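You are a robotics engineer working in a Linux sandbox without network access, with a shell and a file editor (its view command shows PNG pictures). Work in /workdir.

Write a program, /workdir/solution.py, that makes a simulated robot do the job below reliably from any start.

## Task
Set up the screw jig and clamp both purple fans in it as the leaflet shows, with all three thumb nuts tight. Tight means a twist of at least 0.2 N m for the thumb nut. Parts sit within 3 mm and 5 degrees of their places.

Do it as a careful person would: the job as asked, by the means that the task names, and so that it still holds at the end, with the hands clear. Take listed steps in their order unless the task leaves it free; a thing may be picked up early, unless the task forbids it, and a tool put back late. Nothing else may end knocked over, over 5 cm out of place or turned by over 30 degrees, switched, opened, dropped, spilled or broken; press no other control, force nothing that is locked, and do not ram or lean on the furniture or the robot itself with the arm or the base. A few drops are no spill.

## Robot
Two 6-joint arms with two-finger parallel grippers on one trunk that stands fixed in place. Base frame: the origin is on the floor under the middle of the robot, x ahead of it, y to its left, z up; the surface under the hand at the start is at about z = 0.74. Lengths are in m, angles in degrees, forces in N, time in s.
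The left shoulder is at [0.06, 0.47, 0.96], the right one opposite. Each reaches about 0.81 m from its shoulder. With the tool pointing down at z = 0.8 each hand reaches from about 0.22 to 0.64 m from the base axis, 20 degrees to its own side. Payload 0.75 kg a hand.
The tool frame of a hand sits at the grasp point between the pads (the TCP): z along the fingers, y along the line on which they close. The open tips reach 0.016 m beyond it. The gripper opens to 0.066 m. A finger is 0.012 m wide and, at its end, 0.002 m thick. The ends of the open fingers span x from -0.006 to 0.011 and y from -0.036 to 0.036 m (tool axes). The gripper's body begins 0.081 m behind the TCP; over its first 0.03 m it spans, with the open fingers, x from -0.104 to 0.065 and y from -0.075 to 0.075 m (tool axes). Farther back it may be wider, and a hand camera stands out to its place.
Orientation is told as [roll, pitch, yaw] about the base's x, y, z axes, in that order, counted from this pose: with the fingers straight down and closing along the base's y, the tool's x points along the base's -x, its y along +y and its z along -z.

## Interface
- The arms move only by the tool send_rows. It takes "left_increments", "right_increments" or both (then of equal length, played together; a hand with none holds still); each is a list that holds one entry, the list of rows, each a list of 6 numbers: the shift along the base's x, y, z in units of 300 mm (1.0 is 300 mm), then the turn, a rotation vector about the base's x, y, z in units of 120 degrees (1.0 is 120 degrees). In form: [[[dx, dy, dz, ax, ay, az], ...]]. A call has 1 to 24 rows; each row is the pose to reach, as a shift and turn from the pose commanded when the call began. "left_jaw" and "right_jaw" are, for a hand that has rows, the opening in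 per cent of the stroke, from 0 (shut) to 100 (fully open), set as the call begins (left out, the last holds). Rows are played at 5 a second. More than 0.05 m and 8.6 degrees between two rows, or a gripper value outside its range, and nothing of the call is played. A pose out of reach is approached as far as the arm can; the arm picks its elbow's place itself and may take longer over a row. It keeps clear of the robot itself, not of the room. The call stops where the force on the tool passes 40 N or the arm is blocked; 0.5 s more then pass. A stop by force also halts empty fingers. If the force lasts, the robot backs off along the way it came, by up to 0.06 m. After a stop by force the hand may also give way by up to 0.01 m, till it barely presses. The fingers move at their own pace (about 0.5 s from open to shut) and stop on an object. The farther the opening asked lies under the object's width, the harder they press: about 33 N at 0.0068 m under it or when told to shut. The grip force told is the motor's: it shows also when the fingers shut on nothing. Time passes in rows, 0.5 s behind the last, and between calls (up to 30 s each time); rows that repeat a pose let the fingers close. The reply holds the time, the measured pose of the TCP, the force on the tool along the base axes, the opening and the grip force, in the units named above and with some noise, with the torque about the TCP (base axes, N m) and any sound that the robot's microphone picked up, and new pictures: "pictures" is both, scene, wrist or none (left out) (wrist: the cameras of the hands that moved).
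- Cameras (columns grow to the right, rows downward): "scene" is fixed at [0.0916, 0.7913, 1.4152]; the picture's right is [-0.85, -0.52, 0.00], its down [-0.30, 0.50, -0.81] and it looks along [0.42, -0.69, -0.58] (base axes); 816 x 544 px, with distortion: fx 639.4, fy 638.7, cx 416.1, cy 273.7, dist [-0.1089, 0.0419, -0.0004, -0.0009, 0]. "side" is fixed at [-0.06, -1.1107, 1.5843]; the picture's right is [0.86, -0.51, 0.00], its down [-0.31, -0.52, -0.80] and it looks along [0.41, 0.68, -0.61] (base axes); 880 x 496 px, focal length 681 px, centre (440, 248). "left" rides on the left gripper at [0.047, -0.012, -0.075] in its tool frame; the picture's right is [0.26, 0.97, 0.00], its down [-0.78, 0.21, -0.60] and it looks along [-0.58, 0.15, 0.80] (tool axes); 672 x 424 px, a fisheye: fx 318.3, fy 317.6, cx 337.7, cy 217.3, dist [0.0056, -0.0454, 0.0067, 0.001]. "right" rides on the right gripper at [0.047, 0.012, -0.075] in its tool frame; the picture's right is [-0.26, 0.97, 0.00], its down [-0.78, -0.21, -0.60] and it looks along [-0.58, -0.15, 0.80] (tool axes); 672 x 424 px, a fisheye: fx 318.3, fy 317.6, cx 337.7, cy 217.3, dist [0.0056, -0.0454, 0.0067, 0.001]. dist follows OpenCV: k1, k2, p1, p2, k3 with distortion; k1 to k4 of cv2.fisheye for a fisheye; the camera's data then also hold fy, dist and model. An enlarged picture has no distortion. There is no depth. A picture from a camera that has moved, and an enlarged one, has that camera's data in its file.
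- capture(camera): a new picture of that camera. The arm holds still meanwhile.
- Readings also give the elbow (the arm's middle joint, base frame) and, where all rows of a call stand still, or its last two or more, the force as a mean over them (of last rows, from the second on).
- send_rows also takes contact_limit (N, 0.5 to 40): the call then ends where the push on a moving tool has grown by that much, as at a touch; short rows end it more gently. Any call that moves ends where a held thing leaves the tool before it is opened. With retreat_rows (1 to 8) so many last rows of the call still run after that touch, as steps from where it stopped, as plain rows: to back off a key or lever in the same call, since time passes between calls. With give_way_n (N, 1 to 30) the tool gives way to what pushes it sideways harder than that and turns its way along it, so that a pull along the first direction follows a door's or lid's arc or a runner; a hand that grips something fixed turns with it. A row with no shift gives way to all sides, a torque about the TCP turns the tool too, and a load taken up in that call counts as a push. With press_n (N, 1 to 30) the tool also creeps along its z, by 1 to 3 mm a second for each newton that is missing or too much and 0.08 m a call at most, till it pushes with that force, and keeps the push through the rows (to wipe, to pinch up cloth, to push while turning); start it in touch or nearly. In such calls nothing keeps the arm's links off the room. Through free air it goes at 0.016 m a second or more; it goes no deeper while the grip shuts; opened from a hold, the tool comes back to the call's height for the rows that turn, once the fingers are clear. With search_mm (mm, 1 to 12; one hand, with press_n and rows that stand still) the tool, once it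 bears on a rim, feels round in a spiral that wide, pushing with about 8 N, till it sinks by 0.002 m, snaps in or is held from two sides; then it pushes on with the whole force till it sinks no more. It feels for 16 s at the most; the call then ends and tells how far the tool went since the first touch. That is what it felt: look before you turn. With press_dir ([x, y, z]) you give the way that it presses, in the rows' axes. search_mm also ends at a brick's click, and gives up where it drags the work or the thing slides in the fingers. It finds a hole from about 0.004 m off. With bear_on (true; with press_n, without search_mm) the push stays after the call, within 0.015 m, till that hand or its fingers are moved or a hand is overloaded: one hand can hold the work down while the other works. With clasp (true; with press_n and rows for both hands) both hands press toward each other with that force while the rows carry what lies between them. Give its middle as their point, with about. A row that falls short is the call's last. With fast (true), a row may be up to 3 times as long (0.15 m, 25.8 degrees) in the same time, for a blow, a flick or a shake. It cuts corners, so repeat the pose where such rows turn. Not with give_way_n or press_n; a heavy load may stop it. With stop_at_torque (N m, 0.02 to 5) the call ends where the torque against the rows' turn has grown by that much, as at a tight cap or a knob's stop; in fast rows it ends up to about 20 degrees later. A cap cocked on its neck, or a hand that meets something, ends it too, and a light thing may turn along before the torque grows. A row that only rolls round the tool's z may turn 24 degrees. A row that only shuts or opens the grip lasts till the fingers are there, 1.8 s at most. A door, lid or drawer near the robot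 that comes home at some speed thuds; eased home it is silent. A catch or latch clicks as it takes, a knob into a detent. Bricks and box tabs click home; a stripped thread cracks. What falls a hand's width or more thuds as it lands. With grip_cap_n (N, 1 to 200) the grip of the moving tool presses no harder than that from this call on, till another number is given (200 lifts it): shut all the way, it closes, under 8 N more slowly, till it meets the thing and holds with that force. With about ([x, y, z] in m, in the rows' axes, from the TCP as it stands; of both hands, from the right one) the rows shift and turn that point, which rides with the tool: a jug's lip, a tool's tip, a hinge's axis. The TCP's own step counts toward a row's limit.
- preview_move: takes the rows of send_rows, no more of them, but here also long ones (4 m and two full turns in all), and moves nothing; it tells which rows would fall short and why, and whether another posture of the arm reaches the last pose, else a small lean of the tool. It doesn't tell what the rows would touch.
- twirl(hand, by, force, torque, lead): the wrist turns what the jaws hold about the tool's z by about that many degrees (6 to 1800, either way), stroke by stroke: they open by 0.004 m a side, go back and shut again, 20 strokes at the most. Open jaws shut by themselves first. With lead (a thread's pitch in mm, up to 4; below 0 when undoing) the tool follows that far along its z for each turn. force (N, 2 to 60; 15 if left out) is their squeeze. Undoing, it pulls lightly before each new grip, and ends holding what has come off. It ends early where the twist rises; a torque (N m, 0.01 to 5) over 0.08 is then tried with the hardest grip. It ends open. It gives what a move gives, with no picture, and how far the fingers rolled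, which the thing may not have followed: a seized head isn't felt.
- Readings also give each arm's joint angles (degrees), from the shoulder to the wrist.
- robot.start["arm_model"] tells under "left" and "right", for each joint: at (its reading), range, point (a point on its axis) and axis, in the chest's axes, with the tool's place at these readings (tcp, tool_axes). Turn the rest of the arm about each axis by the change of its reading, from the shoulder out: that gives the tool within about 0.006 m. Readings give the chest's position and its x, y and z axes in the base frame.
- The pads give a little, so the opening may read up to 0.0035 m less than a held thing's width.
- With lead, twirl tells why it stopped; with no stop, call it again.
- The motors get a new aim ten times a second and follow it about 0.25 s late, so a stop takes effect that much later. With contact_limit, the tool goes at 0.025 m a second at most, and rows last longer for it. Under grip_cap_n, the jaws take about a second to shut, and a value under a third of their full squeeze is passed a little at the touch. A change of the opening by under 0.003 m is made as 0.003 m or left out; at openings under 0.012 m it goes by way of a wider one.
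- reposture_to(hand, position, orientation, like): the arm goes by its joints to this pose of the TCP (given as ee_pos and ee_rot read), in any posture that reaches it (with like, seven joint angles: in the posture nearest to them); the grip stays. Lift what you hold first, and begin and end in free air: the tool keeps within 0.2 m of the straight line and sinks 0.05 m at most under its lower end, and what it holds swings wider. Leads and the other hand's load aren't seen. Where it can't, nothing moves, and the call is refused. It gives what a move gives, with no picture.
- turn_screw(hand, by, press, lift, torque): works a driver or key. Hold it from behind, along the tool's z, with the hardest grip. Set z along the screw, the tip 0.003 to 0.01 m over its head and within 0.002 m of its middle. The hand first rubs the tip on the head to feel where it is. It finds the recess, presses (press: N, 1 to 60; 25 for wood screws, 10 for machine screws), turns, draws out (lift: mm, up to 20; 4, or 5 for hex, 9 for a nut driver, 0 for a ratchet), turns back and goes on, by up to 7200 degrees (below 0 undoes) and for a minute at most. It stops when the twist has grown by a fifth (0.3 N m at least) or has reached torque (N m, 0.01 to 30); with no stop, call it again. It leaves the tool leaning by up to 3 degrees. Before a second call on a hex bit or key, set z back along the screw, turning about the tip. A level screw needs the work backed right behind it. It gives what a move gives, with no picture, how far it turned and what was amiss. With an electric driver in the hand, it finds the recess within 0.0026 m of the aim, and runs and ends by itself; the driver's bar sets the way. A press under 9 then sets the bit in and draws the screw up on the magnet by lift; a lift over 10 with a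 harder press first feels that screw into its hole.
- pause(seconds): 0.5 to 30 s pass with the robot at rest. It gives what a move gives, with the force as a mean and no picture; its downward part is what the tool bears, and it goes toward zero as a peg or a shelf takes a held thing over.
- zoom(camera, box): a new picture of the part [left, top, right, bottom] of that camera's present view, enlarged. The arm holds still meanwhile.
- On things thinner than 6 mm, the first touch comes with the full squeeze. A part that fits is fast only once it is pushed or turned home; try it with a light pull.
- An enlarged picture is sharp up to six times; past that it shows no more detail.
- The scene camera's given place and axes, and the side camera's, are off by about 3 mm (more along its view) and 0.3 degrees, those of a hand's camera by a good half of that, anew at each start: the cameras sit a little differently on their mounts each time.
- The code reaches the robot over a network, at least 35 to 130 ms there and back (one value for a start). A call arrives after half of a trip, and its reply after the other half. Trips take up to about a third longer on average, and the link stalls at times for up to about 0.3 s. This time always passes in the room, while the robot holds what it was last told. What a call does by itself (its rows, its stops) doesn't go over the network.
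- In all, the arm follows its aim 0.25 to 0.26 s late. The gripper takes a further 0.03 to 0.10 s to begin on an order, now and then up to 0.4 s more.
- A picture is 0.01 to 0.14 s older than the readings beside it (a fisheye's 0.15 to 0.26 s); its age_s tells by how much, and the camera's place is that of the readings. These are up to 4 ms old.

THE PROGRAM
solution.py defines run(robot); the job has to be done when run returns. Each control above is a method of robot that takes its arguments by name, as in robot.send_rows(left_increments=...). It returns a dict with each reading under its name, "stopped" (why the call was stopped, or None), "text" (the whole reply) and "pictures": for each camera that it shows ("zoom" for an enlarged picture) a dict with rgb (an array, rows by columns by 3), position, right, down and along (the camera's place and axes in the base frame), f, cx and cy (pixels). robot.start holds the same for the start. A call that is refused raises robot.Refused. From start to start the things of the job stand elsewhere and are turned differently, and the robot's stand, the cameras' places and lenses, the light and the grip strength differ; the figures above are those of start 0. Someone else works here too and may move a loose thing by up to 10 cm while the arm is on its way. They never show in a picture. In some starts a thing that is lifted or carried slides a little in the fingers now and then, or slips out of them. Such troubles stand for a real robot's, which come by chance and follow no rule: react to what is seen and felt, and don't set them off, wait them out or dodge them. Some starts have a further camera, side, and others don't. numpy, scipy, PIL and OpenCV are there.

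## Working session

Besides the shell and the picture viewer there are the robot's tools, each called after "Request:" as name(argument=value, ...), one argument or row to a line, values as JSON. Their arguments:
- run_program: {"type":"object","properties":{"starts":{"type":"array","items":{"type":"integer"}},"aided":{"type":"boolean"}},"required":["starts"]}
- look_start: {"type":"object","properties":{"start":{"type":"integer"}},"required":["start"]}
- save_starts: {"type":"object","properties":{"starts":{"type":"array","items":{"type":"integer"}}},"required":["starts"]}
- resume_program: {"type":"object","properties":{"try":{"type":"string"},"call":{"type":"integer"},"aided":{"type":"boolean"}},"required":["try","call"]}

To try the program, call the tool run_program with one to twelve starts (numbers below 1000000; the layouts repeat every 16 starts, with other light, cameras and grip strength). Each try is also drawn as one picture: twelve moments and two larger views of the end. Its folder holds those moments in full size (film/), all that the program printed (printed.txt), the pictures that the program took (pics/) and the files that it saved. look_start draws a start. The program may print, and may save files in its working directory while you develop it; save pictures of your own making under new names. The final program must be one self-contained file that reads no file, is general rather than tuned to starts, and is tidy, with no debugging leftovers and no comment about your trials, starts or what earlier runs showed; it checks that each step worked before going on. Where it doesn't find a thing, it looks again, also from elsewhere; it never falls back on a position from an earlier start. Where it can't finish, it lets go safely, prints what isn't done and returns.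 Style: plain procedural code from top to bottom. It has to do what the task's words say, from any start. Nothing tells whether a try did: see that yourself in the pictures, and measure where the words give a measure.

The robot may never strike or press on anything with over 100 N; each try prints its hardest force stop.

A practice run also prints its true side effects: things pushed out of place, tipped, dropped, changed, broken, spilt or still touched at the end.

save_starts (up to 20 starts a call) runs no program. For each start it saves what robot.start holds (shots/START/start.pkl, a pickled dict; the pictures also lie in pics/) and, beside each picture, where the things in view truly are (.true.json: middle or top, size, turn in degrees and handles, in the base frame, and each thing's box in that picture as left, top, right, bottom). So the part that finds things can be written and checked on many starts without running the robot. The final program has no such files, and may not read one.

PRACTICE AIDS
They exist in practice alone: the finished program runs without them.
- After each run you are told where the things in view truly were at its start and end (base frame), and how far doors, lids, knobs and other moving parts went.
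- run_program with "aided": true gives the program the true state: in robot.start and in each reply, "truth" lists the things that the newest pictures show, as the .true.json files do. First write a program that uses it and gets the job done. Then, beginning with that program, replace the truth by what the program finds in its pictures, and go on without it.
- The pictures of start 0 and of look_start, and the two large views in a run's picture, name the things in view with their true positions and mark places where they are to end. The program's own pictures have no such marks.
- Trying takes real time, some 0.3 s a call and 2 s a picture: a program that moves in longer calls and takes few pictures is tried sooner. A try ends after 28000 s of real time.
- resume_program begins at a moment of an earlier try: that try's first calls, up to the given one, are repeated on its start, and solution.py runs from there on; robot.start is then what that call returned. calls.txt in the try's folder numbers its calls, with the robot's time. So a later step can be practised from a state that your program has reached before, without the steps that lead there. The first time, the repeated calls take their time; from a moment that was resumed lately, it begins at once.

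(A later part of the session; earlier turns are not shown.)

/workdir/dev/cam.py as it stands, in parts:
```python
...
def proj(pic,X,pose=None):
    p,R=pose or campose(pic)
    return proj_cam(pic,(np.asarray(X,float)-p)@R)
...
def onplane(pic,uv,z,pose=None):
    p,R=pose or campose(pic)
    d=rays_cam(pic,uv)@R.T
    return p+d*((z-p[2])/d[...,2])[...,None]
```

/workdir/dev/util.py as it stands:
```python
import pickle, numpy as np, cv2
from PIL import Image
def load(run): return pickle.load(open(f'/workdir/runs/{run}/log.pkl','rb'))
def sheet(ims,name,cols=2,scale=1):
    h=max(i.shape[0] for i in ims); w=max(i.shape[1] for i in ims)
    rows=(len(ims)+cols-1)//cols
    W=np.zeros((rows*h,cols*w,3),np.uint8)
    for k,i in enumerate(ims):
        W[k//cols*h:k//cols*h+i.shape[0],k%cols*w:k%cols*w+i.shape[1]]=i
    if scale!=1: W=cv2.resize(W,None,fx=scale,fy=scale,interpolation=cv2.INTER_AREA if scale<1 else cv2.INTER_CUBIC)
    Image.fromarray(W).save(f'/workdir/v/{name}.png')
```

View /workdir/v/a.png

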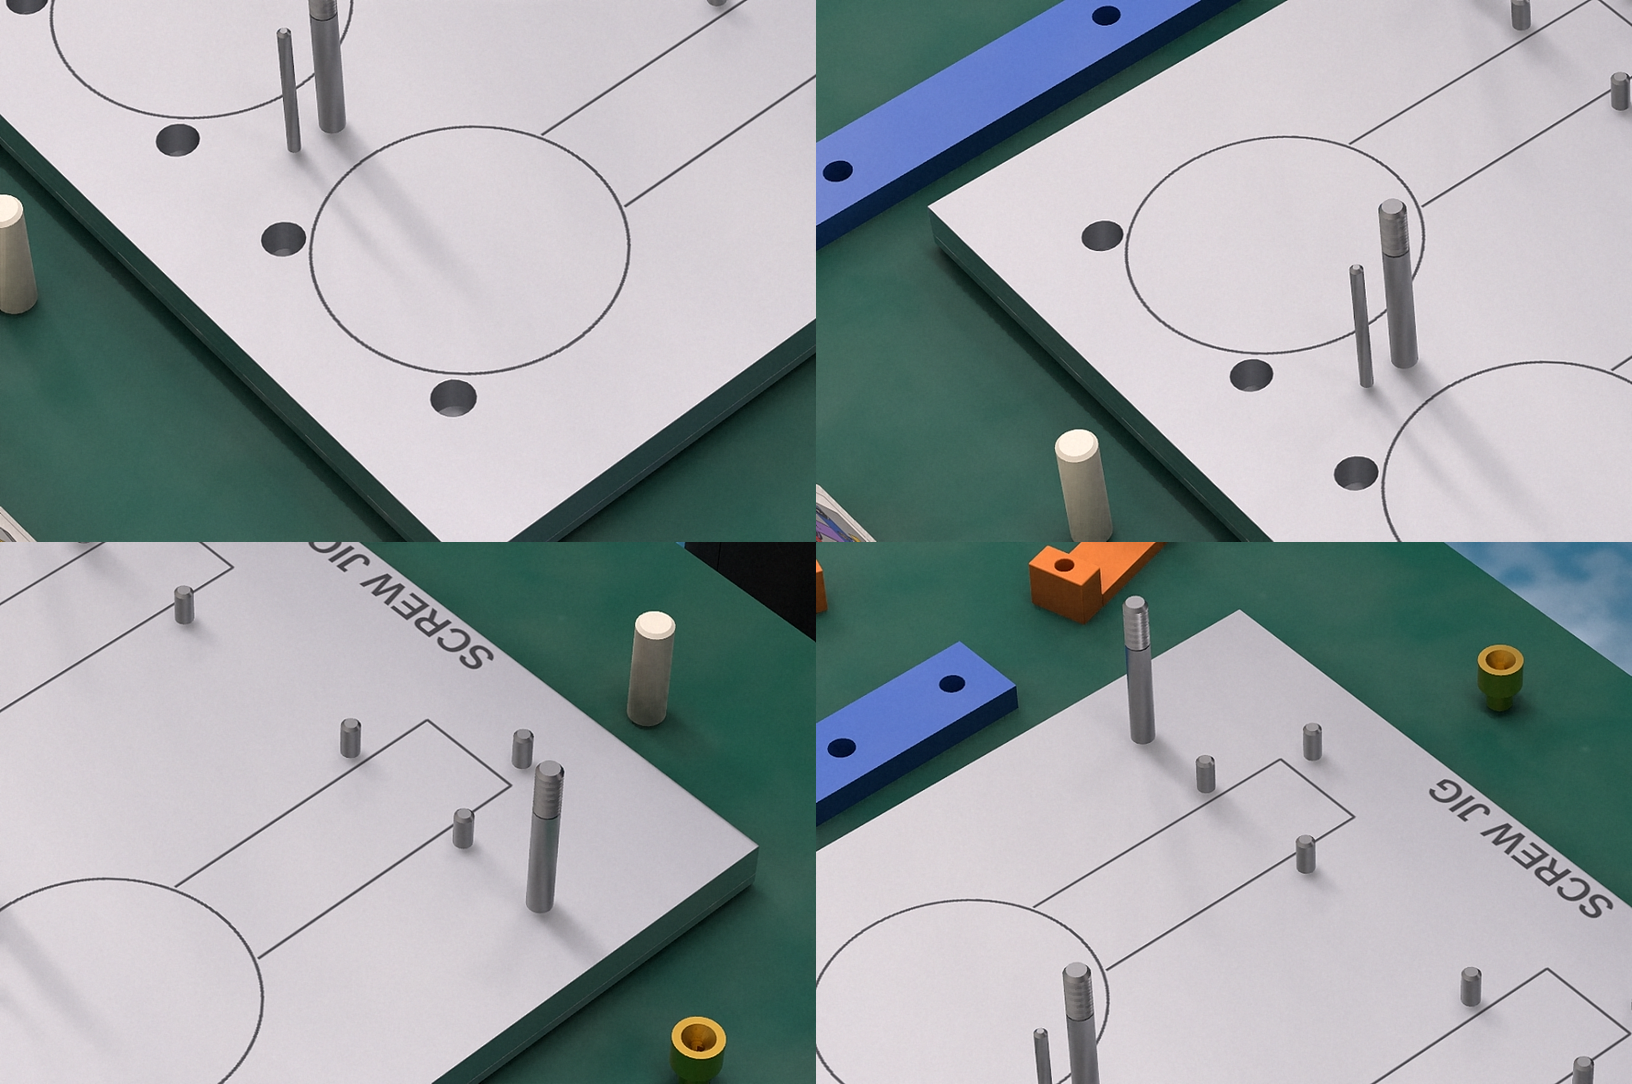

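View /workdir/v/b.png

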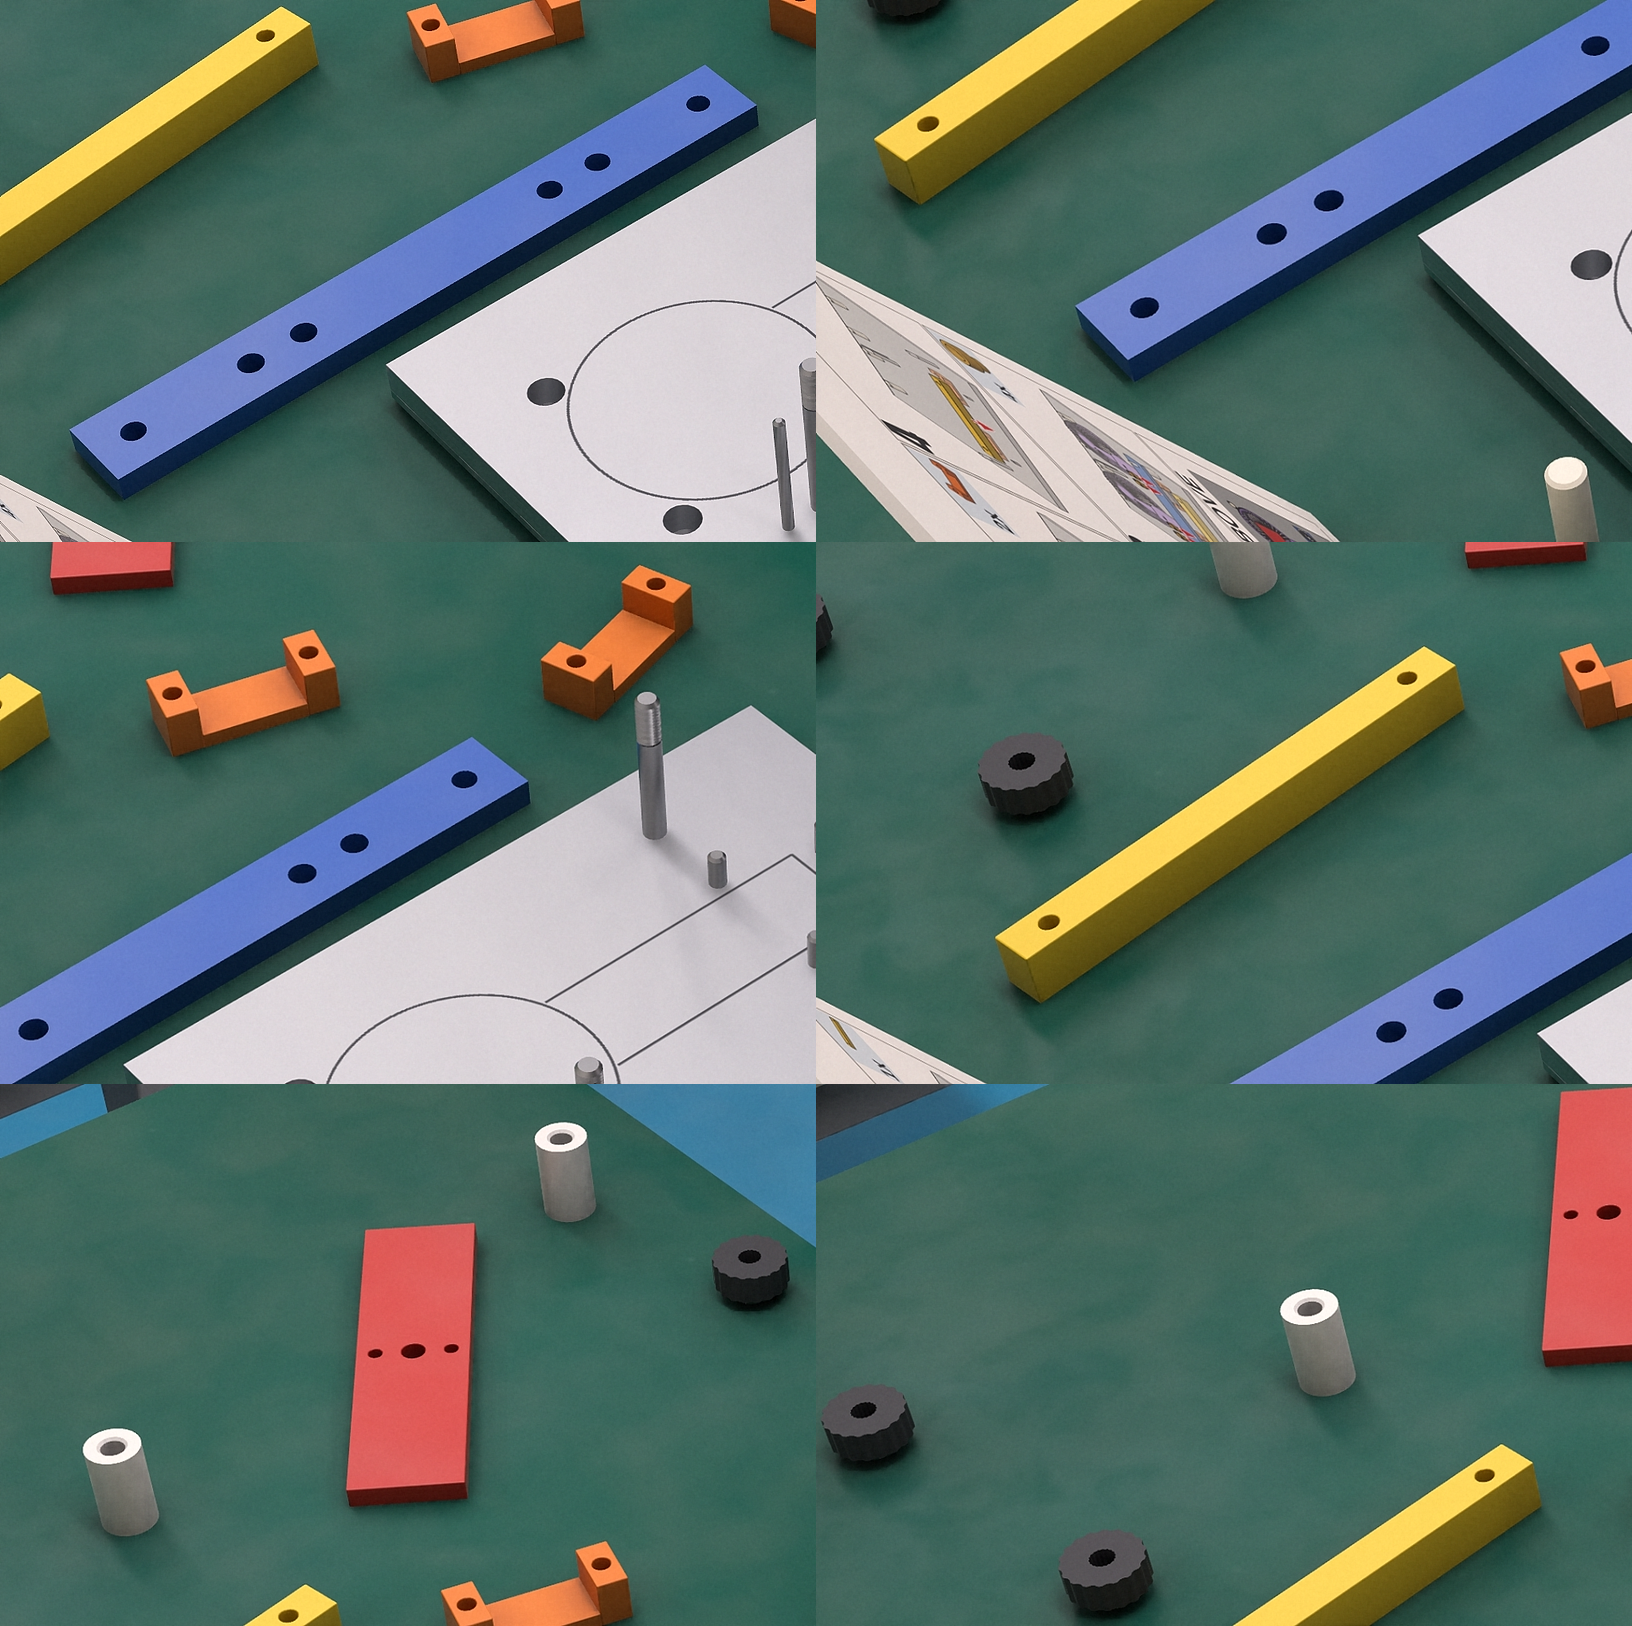

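View /workdir/v/c.png

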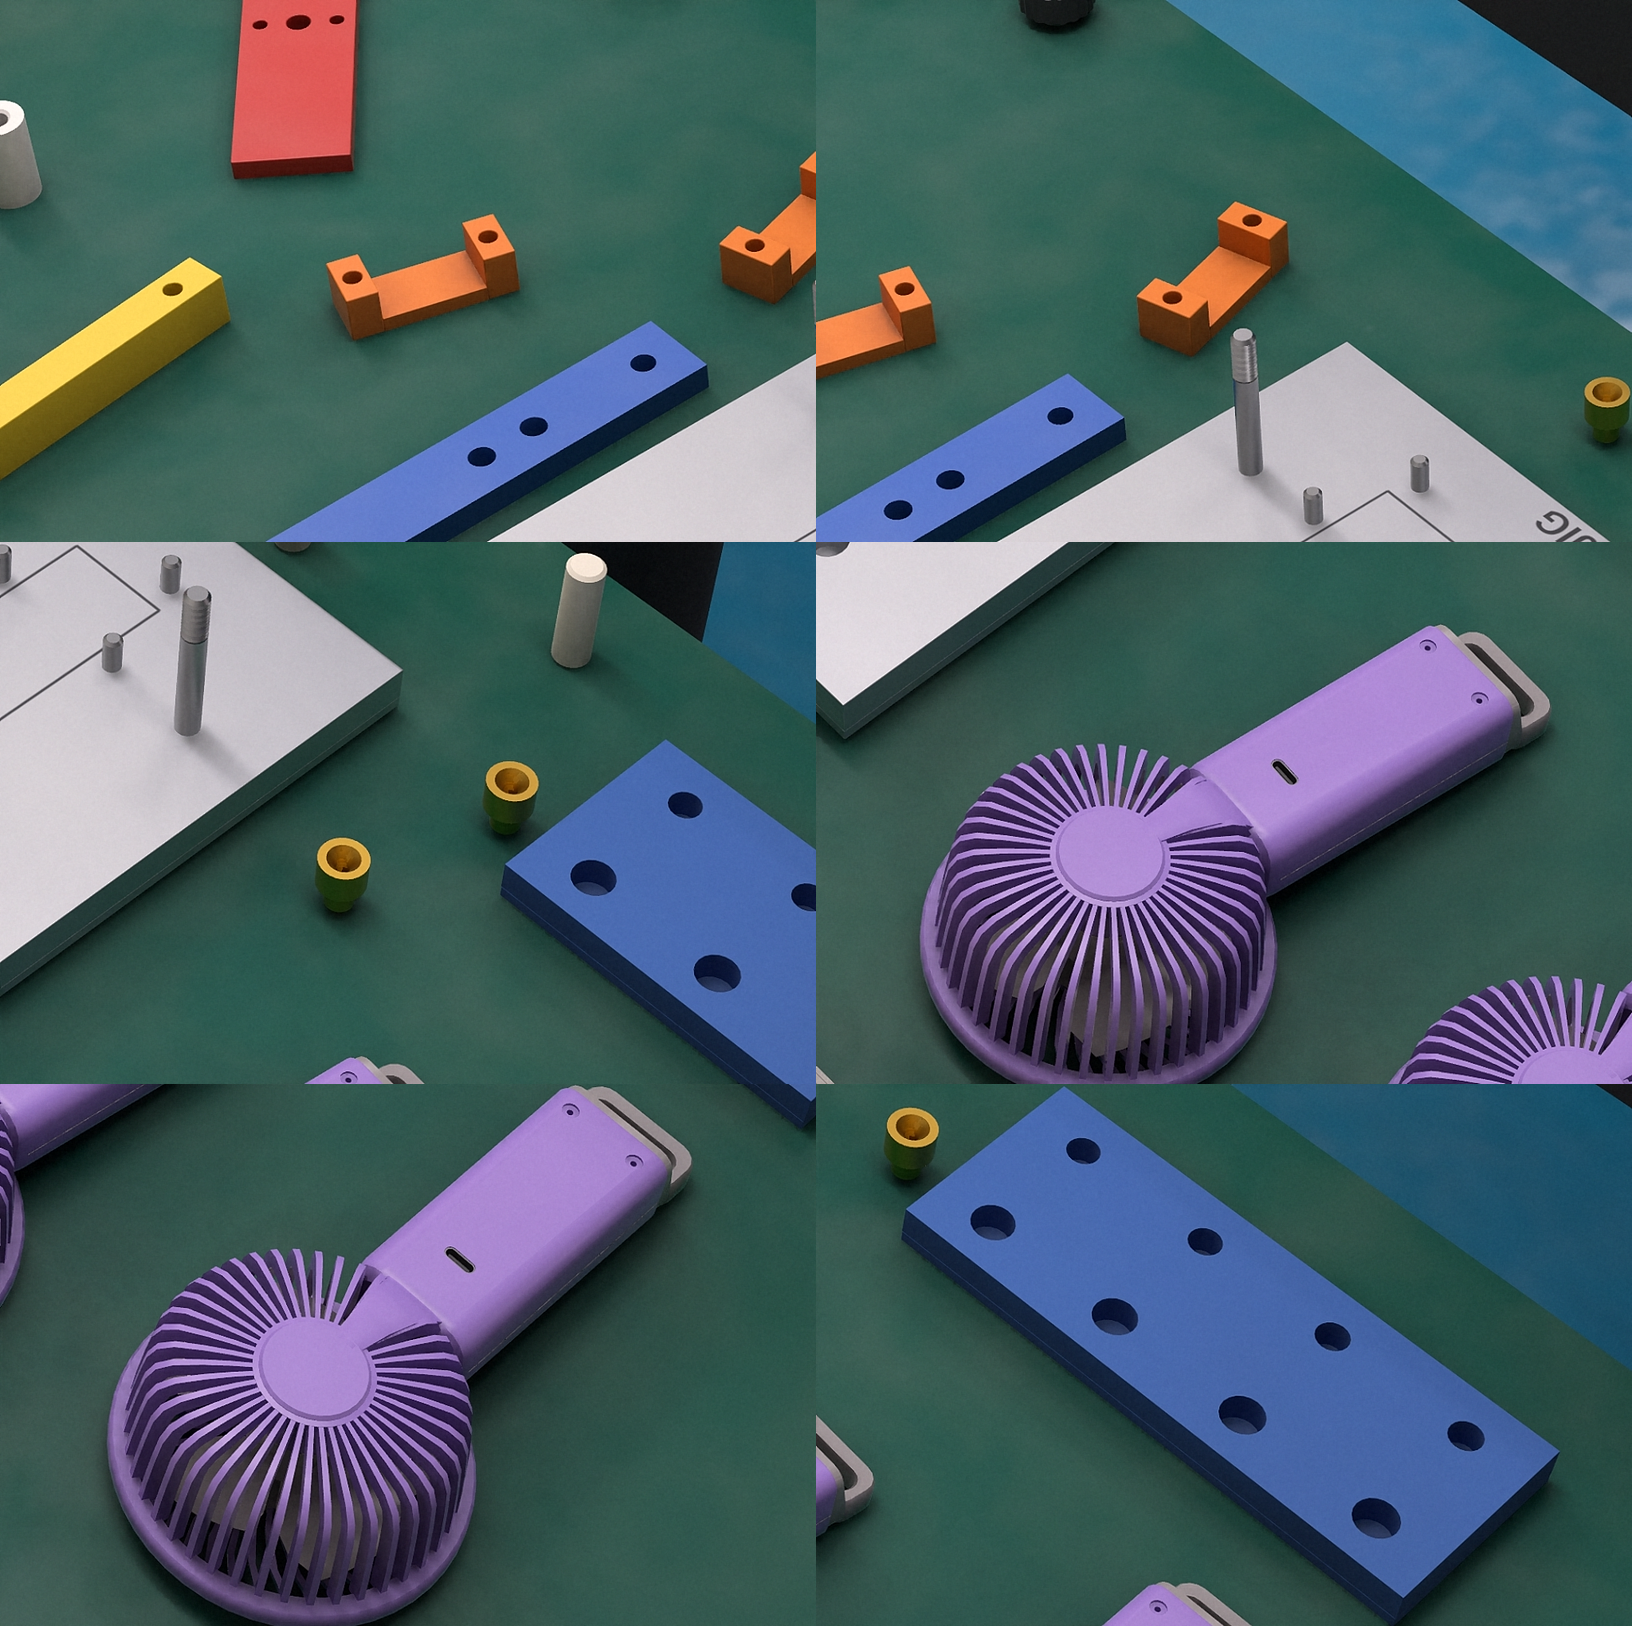

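View /workdir/v/d.png

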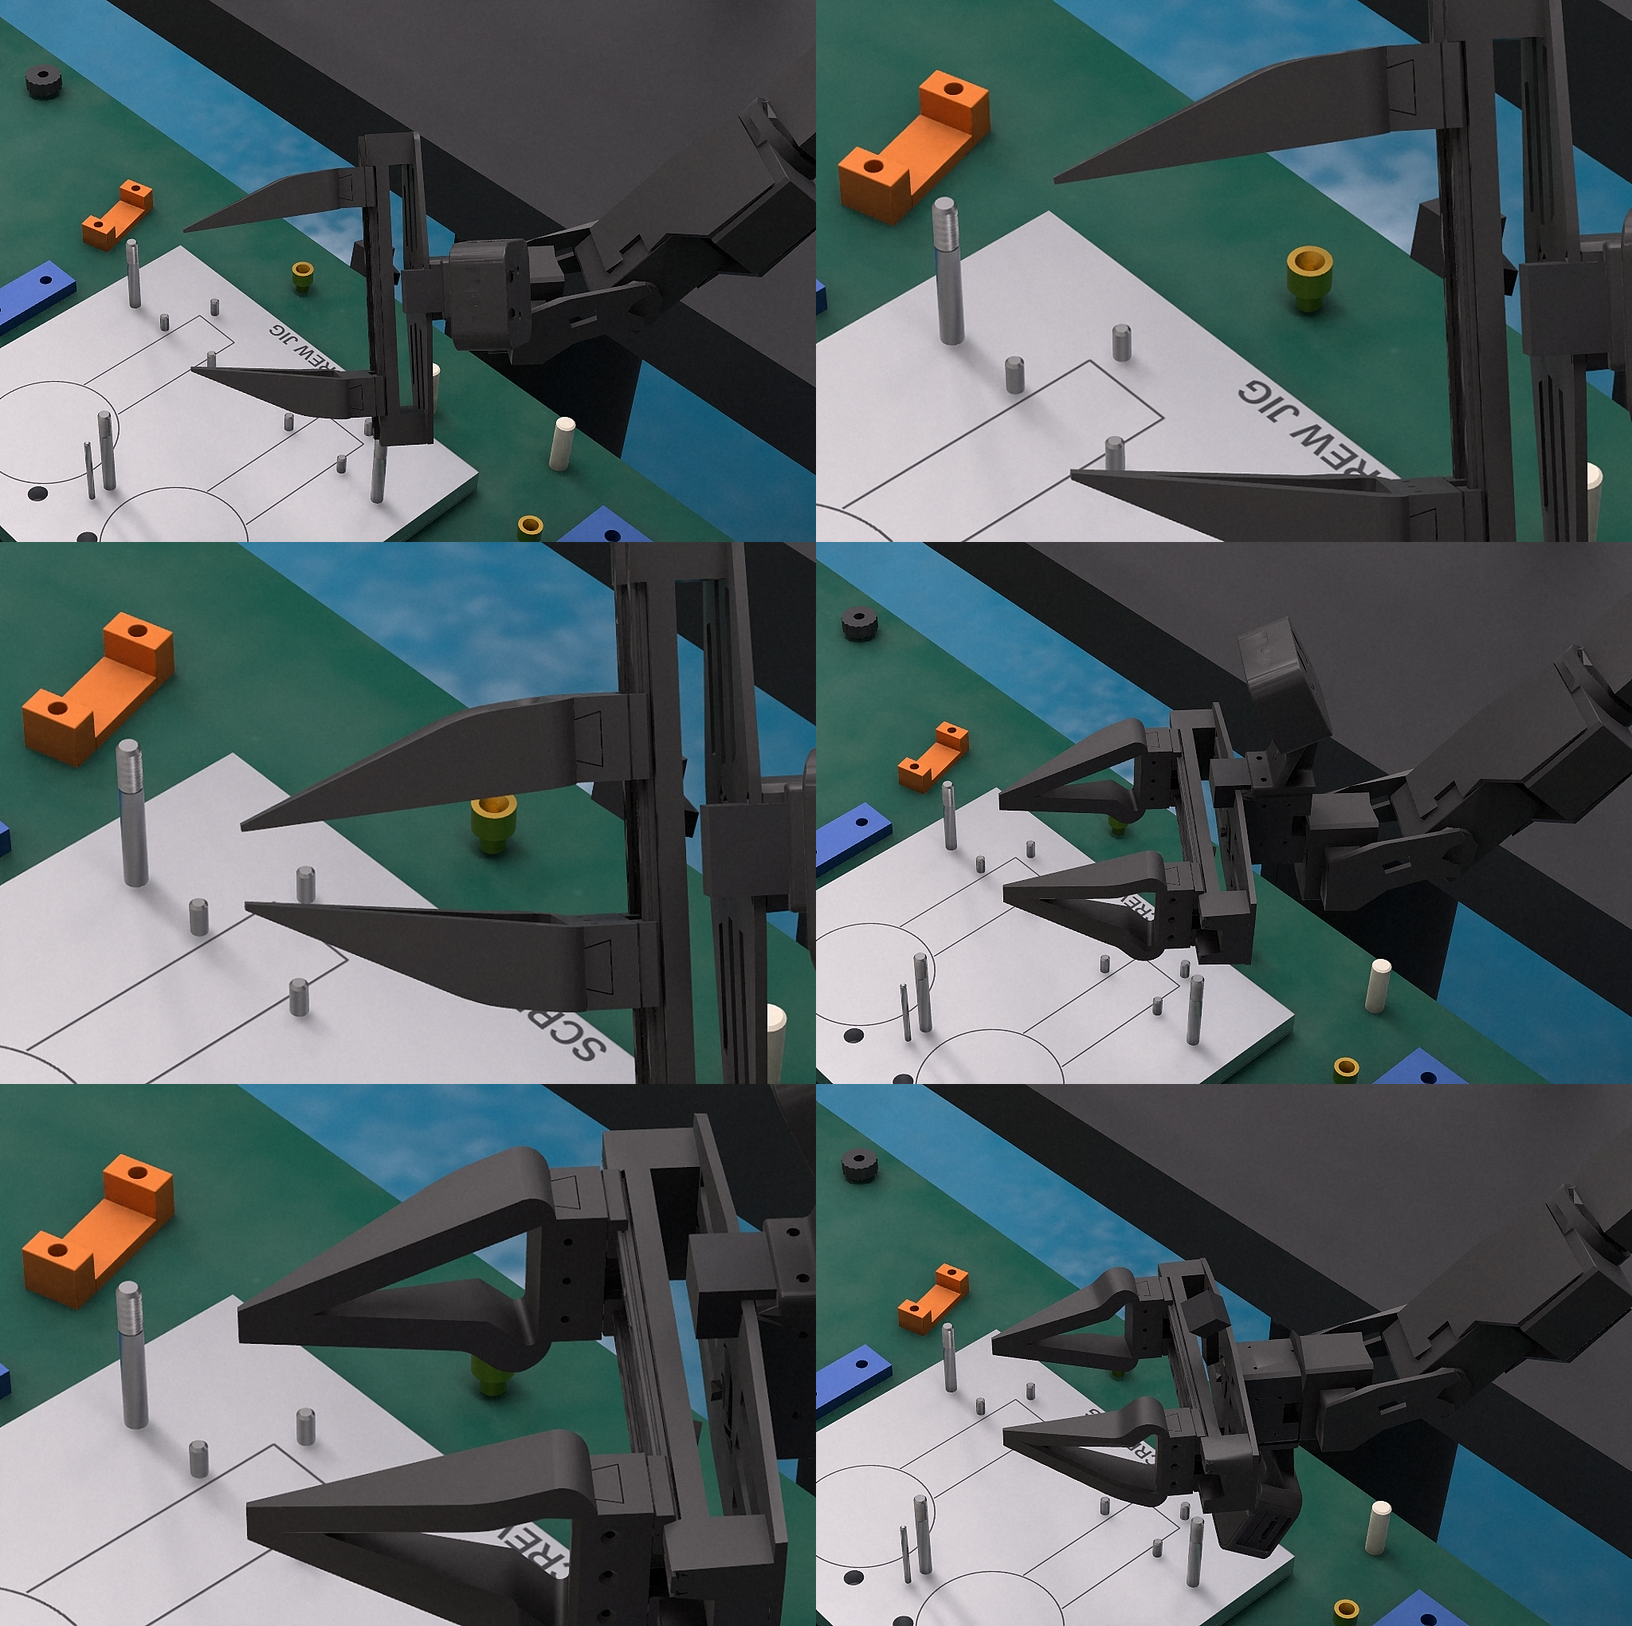

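```bash
cd /workdir; cat > dev/m1.py <<'EOF'
import sys; sys.path.insert(0,'dev')
from util import *
exec(open('dev/kin.py').read()); exec(open('dev/cam.py').read())
np.set_printoptions(precision=1,suppress=True)
L=load('005_start12')
g=lambda t:[d['pics']['zoom'] for d in L if d['tag']==t]
A=g(('platez','scene')); B=g(('part','scene'))[:6]; C=g(('part','scene'))[6:]
def ray(S,u,v):
    k=int(v//542)*2+int(u//816); return S[k],np.array([u%816,v%542],float)
def bp(S,u,v,z): pic,uv=ray(S,u,v); return onplane(pic,uv,z)
def height(S,base,top,z):
    X=bp(S,*base,z); pic,uv=ray(S,*top)
    hs=np.arange(-.1,0.1,0.0001); e=np.linalg.norm(proj(pic,X+hs[:,None]*[0,0,1])-uv,axis=1); return round(hs[e.argmin()]*1000,1)
Z=0.754
c=[bp(A,928,207,Z),bp(A,759,846,Z),bp(A,1239,609,Z)]
print(np.linalg.norm(c[0]-c[2]),np.linalg.norm(c[1]-c[2]))
o=(c[0]+c[1])/2; ex=(c[2]-c[1]); ex/=np.linalg.norm(ex); ey=np.cross([0,0,1],ex); print(o*1000,ex*1000)
P=lambda u,v:np.array([(bp(A,u,v,Z)-o)@ex,(bp(A,u,v,Z)-o)@ey])*1000
for n,pts in dict(holes=[(1102,236),(177,140),(283,239),(453,398),(1251,375),(1356,473)],holeedge=[(430,398),(477,398)],stud=[(332,124),(1404,359),(540,904),(1142,736)],rod=[(294,148),(1367,383)],dowel=[(351,752),(464,843),(523,763),(185,619),(1206,787),(1312,755),(1306,867)],rect=[(427,720),(512,786),(175,887),(258,958),(1280,759),(1355,817),(1033,907),(1106,970)],circ=[(311,255),(629,245),(470,126),(470,374)]).items():
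    print(n,[P(*p) for p in pts])
print('h',height(A,(1404,359),(1392,206),Z),height(A,(1367,383),(1356,268),Z),height(A,(540,904),(550,768),Z),height(A,(351,752),(350,722),Z),height(C,(402,670),(400,704),Z),height(C,(843,705),(846,739),Z))
def rect(S,cs,z,pts):
    X=[bp(S,*p,z) for p in cs]; o=(X[0]+X[2])/2; ex=X[1]-X[0]+X[2]-X[3]; ex/=np.linalg.norm(ex); ey=np.cross([0,0,1],ex)
    print('  centre',o*1000,'yaw',np.degrees(np.arctan2(ex[1],ex[0])),[np.array([(x-o)@ex,(x-o)@ey])*1000 for x in X+[bp(S,*p,z) for p in pts]])
print('bridge',height(B,(119,479),(123,498),0.75)); rect(B,[(119,479),(757,106),(705,65),(70,431)],0.75,[(133,431),(250,363),(303,332),(549,189),(597,162),(698,103),(120,431),(147,431),(236,363),(265,363)])
print('tail',height(B,(1028,961),(1042,1002),0.76)); rect(B,[(1028,961),(1456,666),(1424,646),(996,938)],0.76,[(1048,922),(1407,678),(1037,922),(1060,922)])
print('clamp',height(B,(347,1490),(349,1506),0.748)); rect(B,[(466,1483),(475,1223),(365,1230),(347,1490)],0.748,[(375,1353),(413,1351),(451,1348),(401,1351),(426,1351),(367,1353),(383,1353)])
print('saddle',height(B,(165,718),(176,755),0.758),height(B,(198,711),(201,734),0.758)); rect(B,[(165,718),(335,667),(313,629),(146,679)],0.758,[(172,693),(308,652),(198,711),(177,670),(283,637),(303,675),(162,693),(183,693)])
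for n,S,z,a,b in (('nut',B,0.758,(978,765),(1072,763)),('nuthole',B,0.758,(1008,761),(1035,761)),('sleeve',B,0.772,(83,1446),(141,1446)),('bore',B,0.772,(102,1448),(125,1448)),('bush',C,0.7595,(317,859),(371,859)),('bushcone',C,0.7595,(326,857),(362,857)),('shank',C,0.745,(324,899),(356,899)),('stud',A,0.76,(526,890),(554,890)),('rod',A,0.76,(1360,375),(1373,375)),('dowel',A,0.76,(340,742),(361,742))):
    print(n,np.linalg.norm(bp(S,*a,z)-bp(S,*b,z))*1000)
print('rack',height(C,(1403,1597),(1396,1622),0.752)); rect(C,[(1403,1597),(1559,1452),(1063,1086),(905,1211)],0.752,[(993,1222),(1083,1150),(1114,1316),(1376,1517)])
EOF
python3 dev/m1.py
```

```text
0.2516516232032628 0.29230706531952033
[438.9  47.2 754. ] [   -5.8 -1000.      0. ]
holes [array([99.7, 93.1]), array([24.5, 93. ]), array([-25.3,  92.9]), array([-100.4,   92.8]), array([24.7, 92.9]), array([-25.1,  92.8])]
holeedge [array([-96.2,  97.5]), array([-104.7,   87.9])]
stud [array([-0.3, 55.5]), array([-0.1, 55.5]), array([-118.6,  -62. ]), array([119.8, -61.7])]
rod [array([-0.3, 69.5]), array([-0.3, 69.4])]
dowel [array([-37.9, -62. ]), array([-86.9, -62. ]), array([-75.3, -97.4]), array([ 38.2, -61.8]), array([ 87.5, -61.9]), array([ 76.5, -97.1]), array([ 38.7, -62. ])]
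rect [array([-43.3, -88.2]), array([-79.8, -88.4]), array([-43.9,  12.6]), array([-80. ,  12.4]), array([ 81.9, -88.1]), array([ 45.5, -88.4]), array([81.2, 12.8]), array([45.1, 12.8])]
circ [array([-35.1,  90.6]), array([-91.7,  21.1]), array([-27.5,  26. ]), array([-97.1,  84.1])]
h 64.7 49.2 57.1 12.9 -15.0 -15.8
bridge -9.0
  centre [ 522.5 -134.7  750. ] yaw -178.70148301482683 [array([-133.2,  -15. ]), array([132.9, -15.5]), array([133.2,  15. ]), array([-133.6,   14.4]), array([-118.5,    0.3]), array([-73. ,   0.3]), array([-51.8,   0.4]), array([51.5,  0.5]), array([72.4,  0.2]), array([118.3,   0.3]), array([-121.6,    3.2]), array([-115.1,   -2.9]), array([-76.5,   3.5]), array([-69.4,  -3.1])]
tail -18.3
  centre [ 579.9 -249.7  760. ] yaw -169.85823663999855 [array([-90.3,  -8.1]), array([89.8, -8.3]), array([90.3,  8.1]), array([-90.,   8.]), array([-75.3,   0.9]), array([75.3,  0.2]), array([-77.4,   3.7]), array([-73.,  -2.])]
clamp -7.2
  centre [ 383.4 -374.7  748. ] yaw -125.32506463057521 [array([-81.1, -21.1]), array([ 81. , -21.2]), array([81.1, 21.1]), array([-80.3,  21. ]), array([ 0.6, 14.2]), array([0.3, 0.2]), array([  0.6, -13.8]), array([0.8, 4.6]), array([-0.3, -4.6]), array([ 1. , 17.2]), array([ 0.3, 11.2])]
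saddle -16.8 -10.1
  centre [ 433.2 -223.7  758. ] yaw 164.3602889488932 [array([-30.2, -11.1]), array([ 29.9, -11.3]), array([30.2, 11.1]), array([-29.5,  11. ]), array([-24. ,   0.1]), array([24.4,  0.3]), array([-19.1, -12.6]), array([-18.6,  10.9]), array([19.5, 11.6]), array([ 18.8, -10.4]), array([-27. ,   1.6]), array([-20.7,  -1.5])]
nut 30.87297124317216
nuthole 8.939549988664549
sleeve 20.374063648893568
bore 8.074406072789898
bush 15.229569239758794
bushcone 10.157984369837497
shank 9.094343038874431
stud 8.046255975651736
rod 3.7760142674498733
dowel 6.264460504201042
rack -11.5
  centre [310.8 349.3 752. ] yaw -179.8770794010121 [array([-35.7, -87.7]), array([ 34. , -88.1]), array([35.7, 87.7]), array([-35.2,  87.2]), array([-19.4,  67.6]), array([20.8, 67.7]), array([-20. ,  22.6]), array([-20.4, -67.6])]
```

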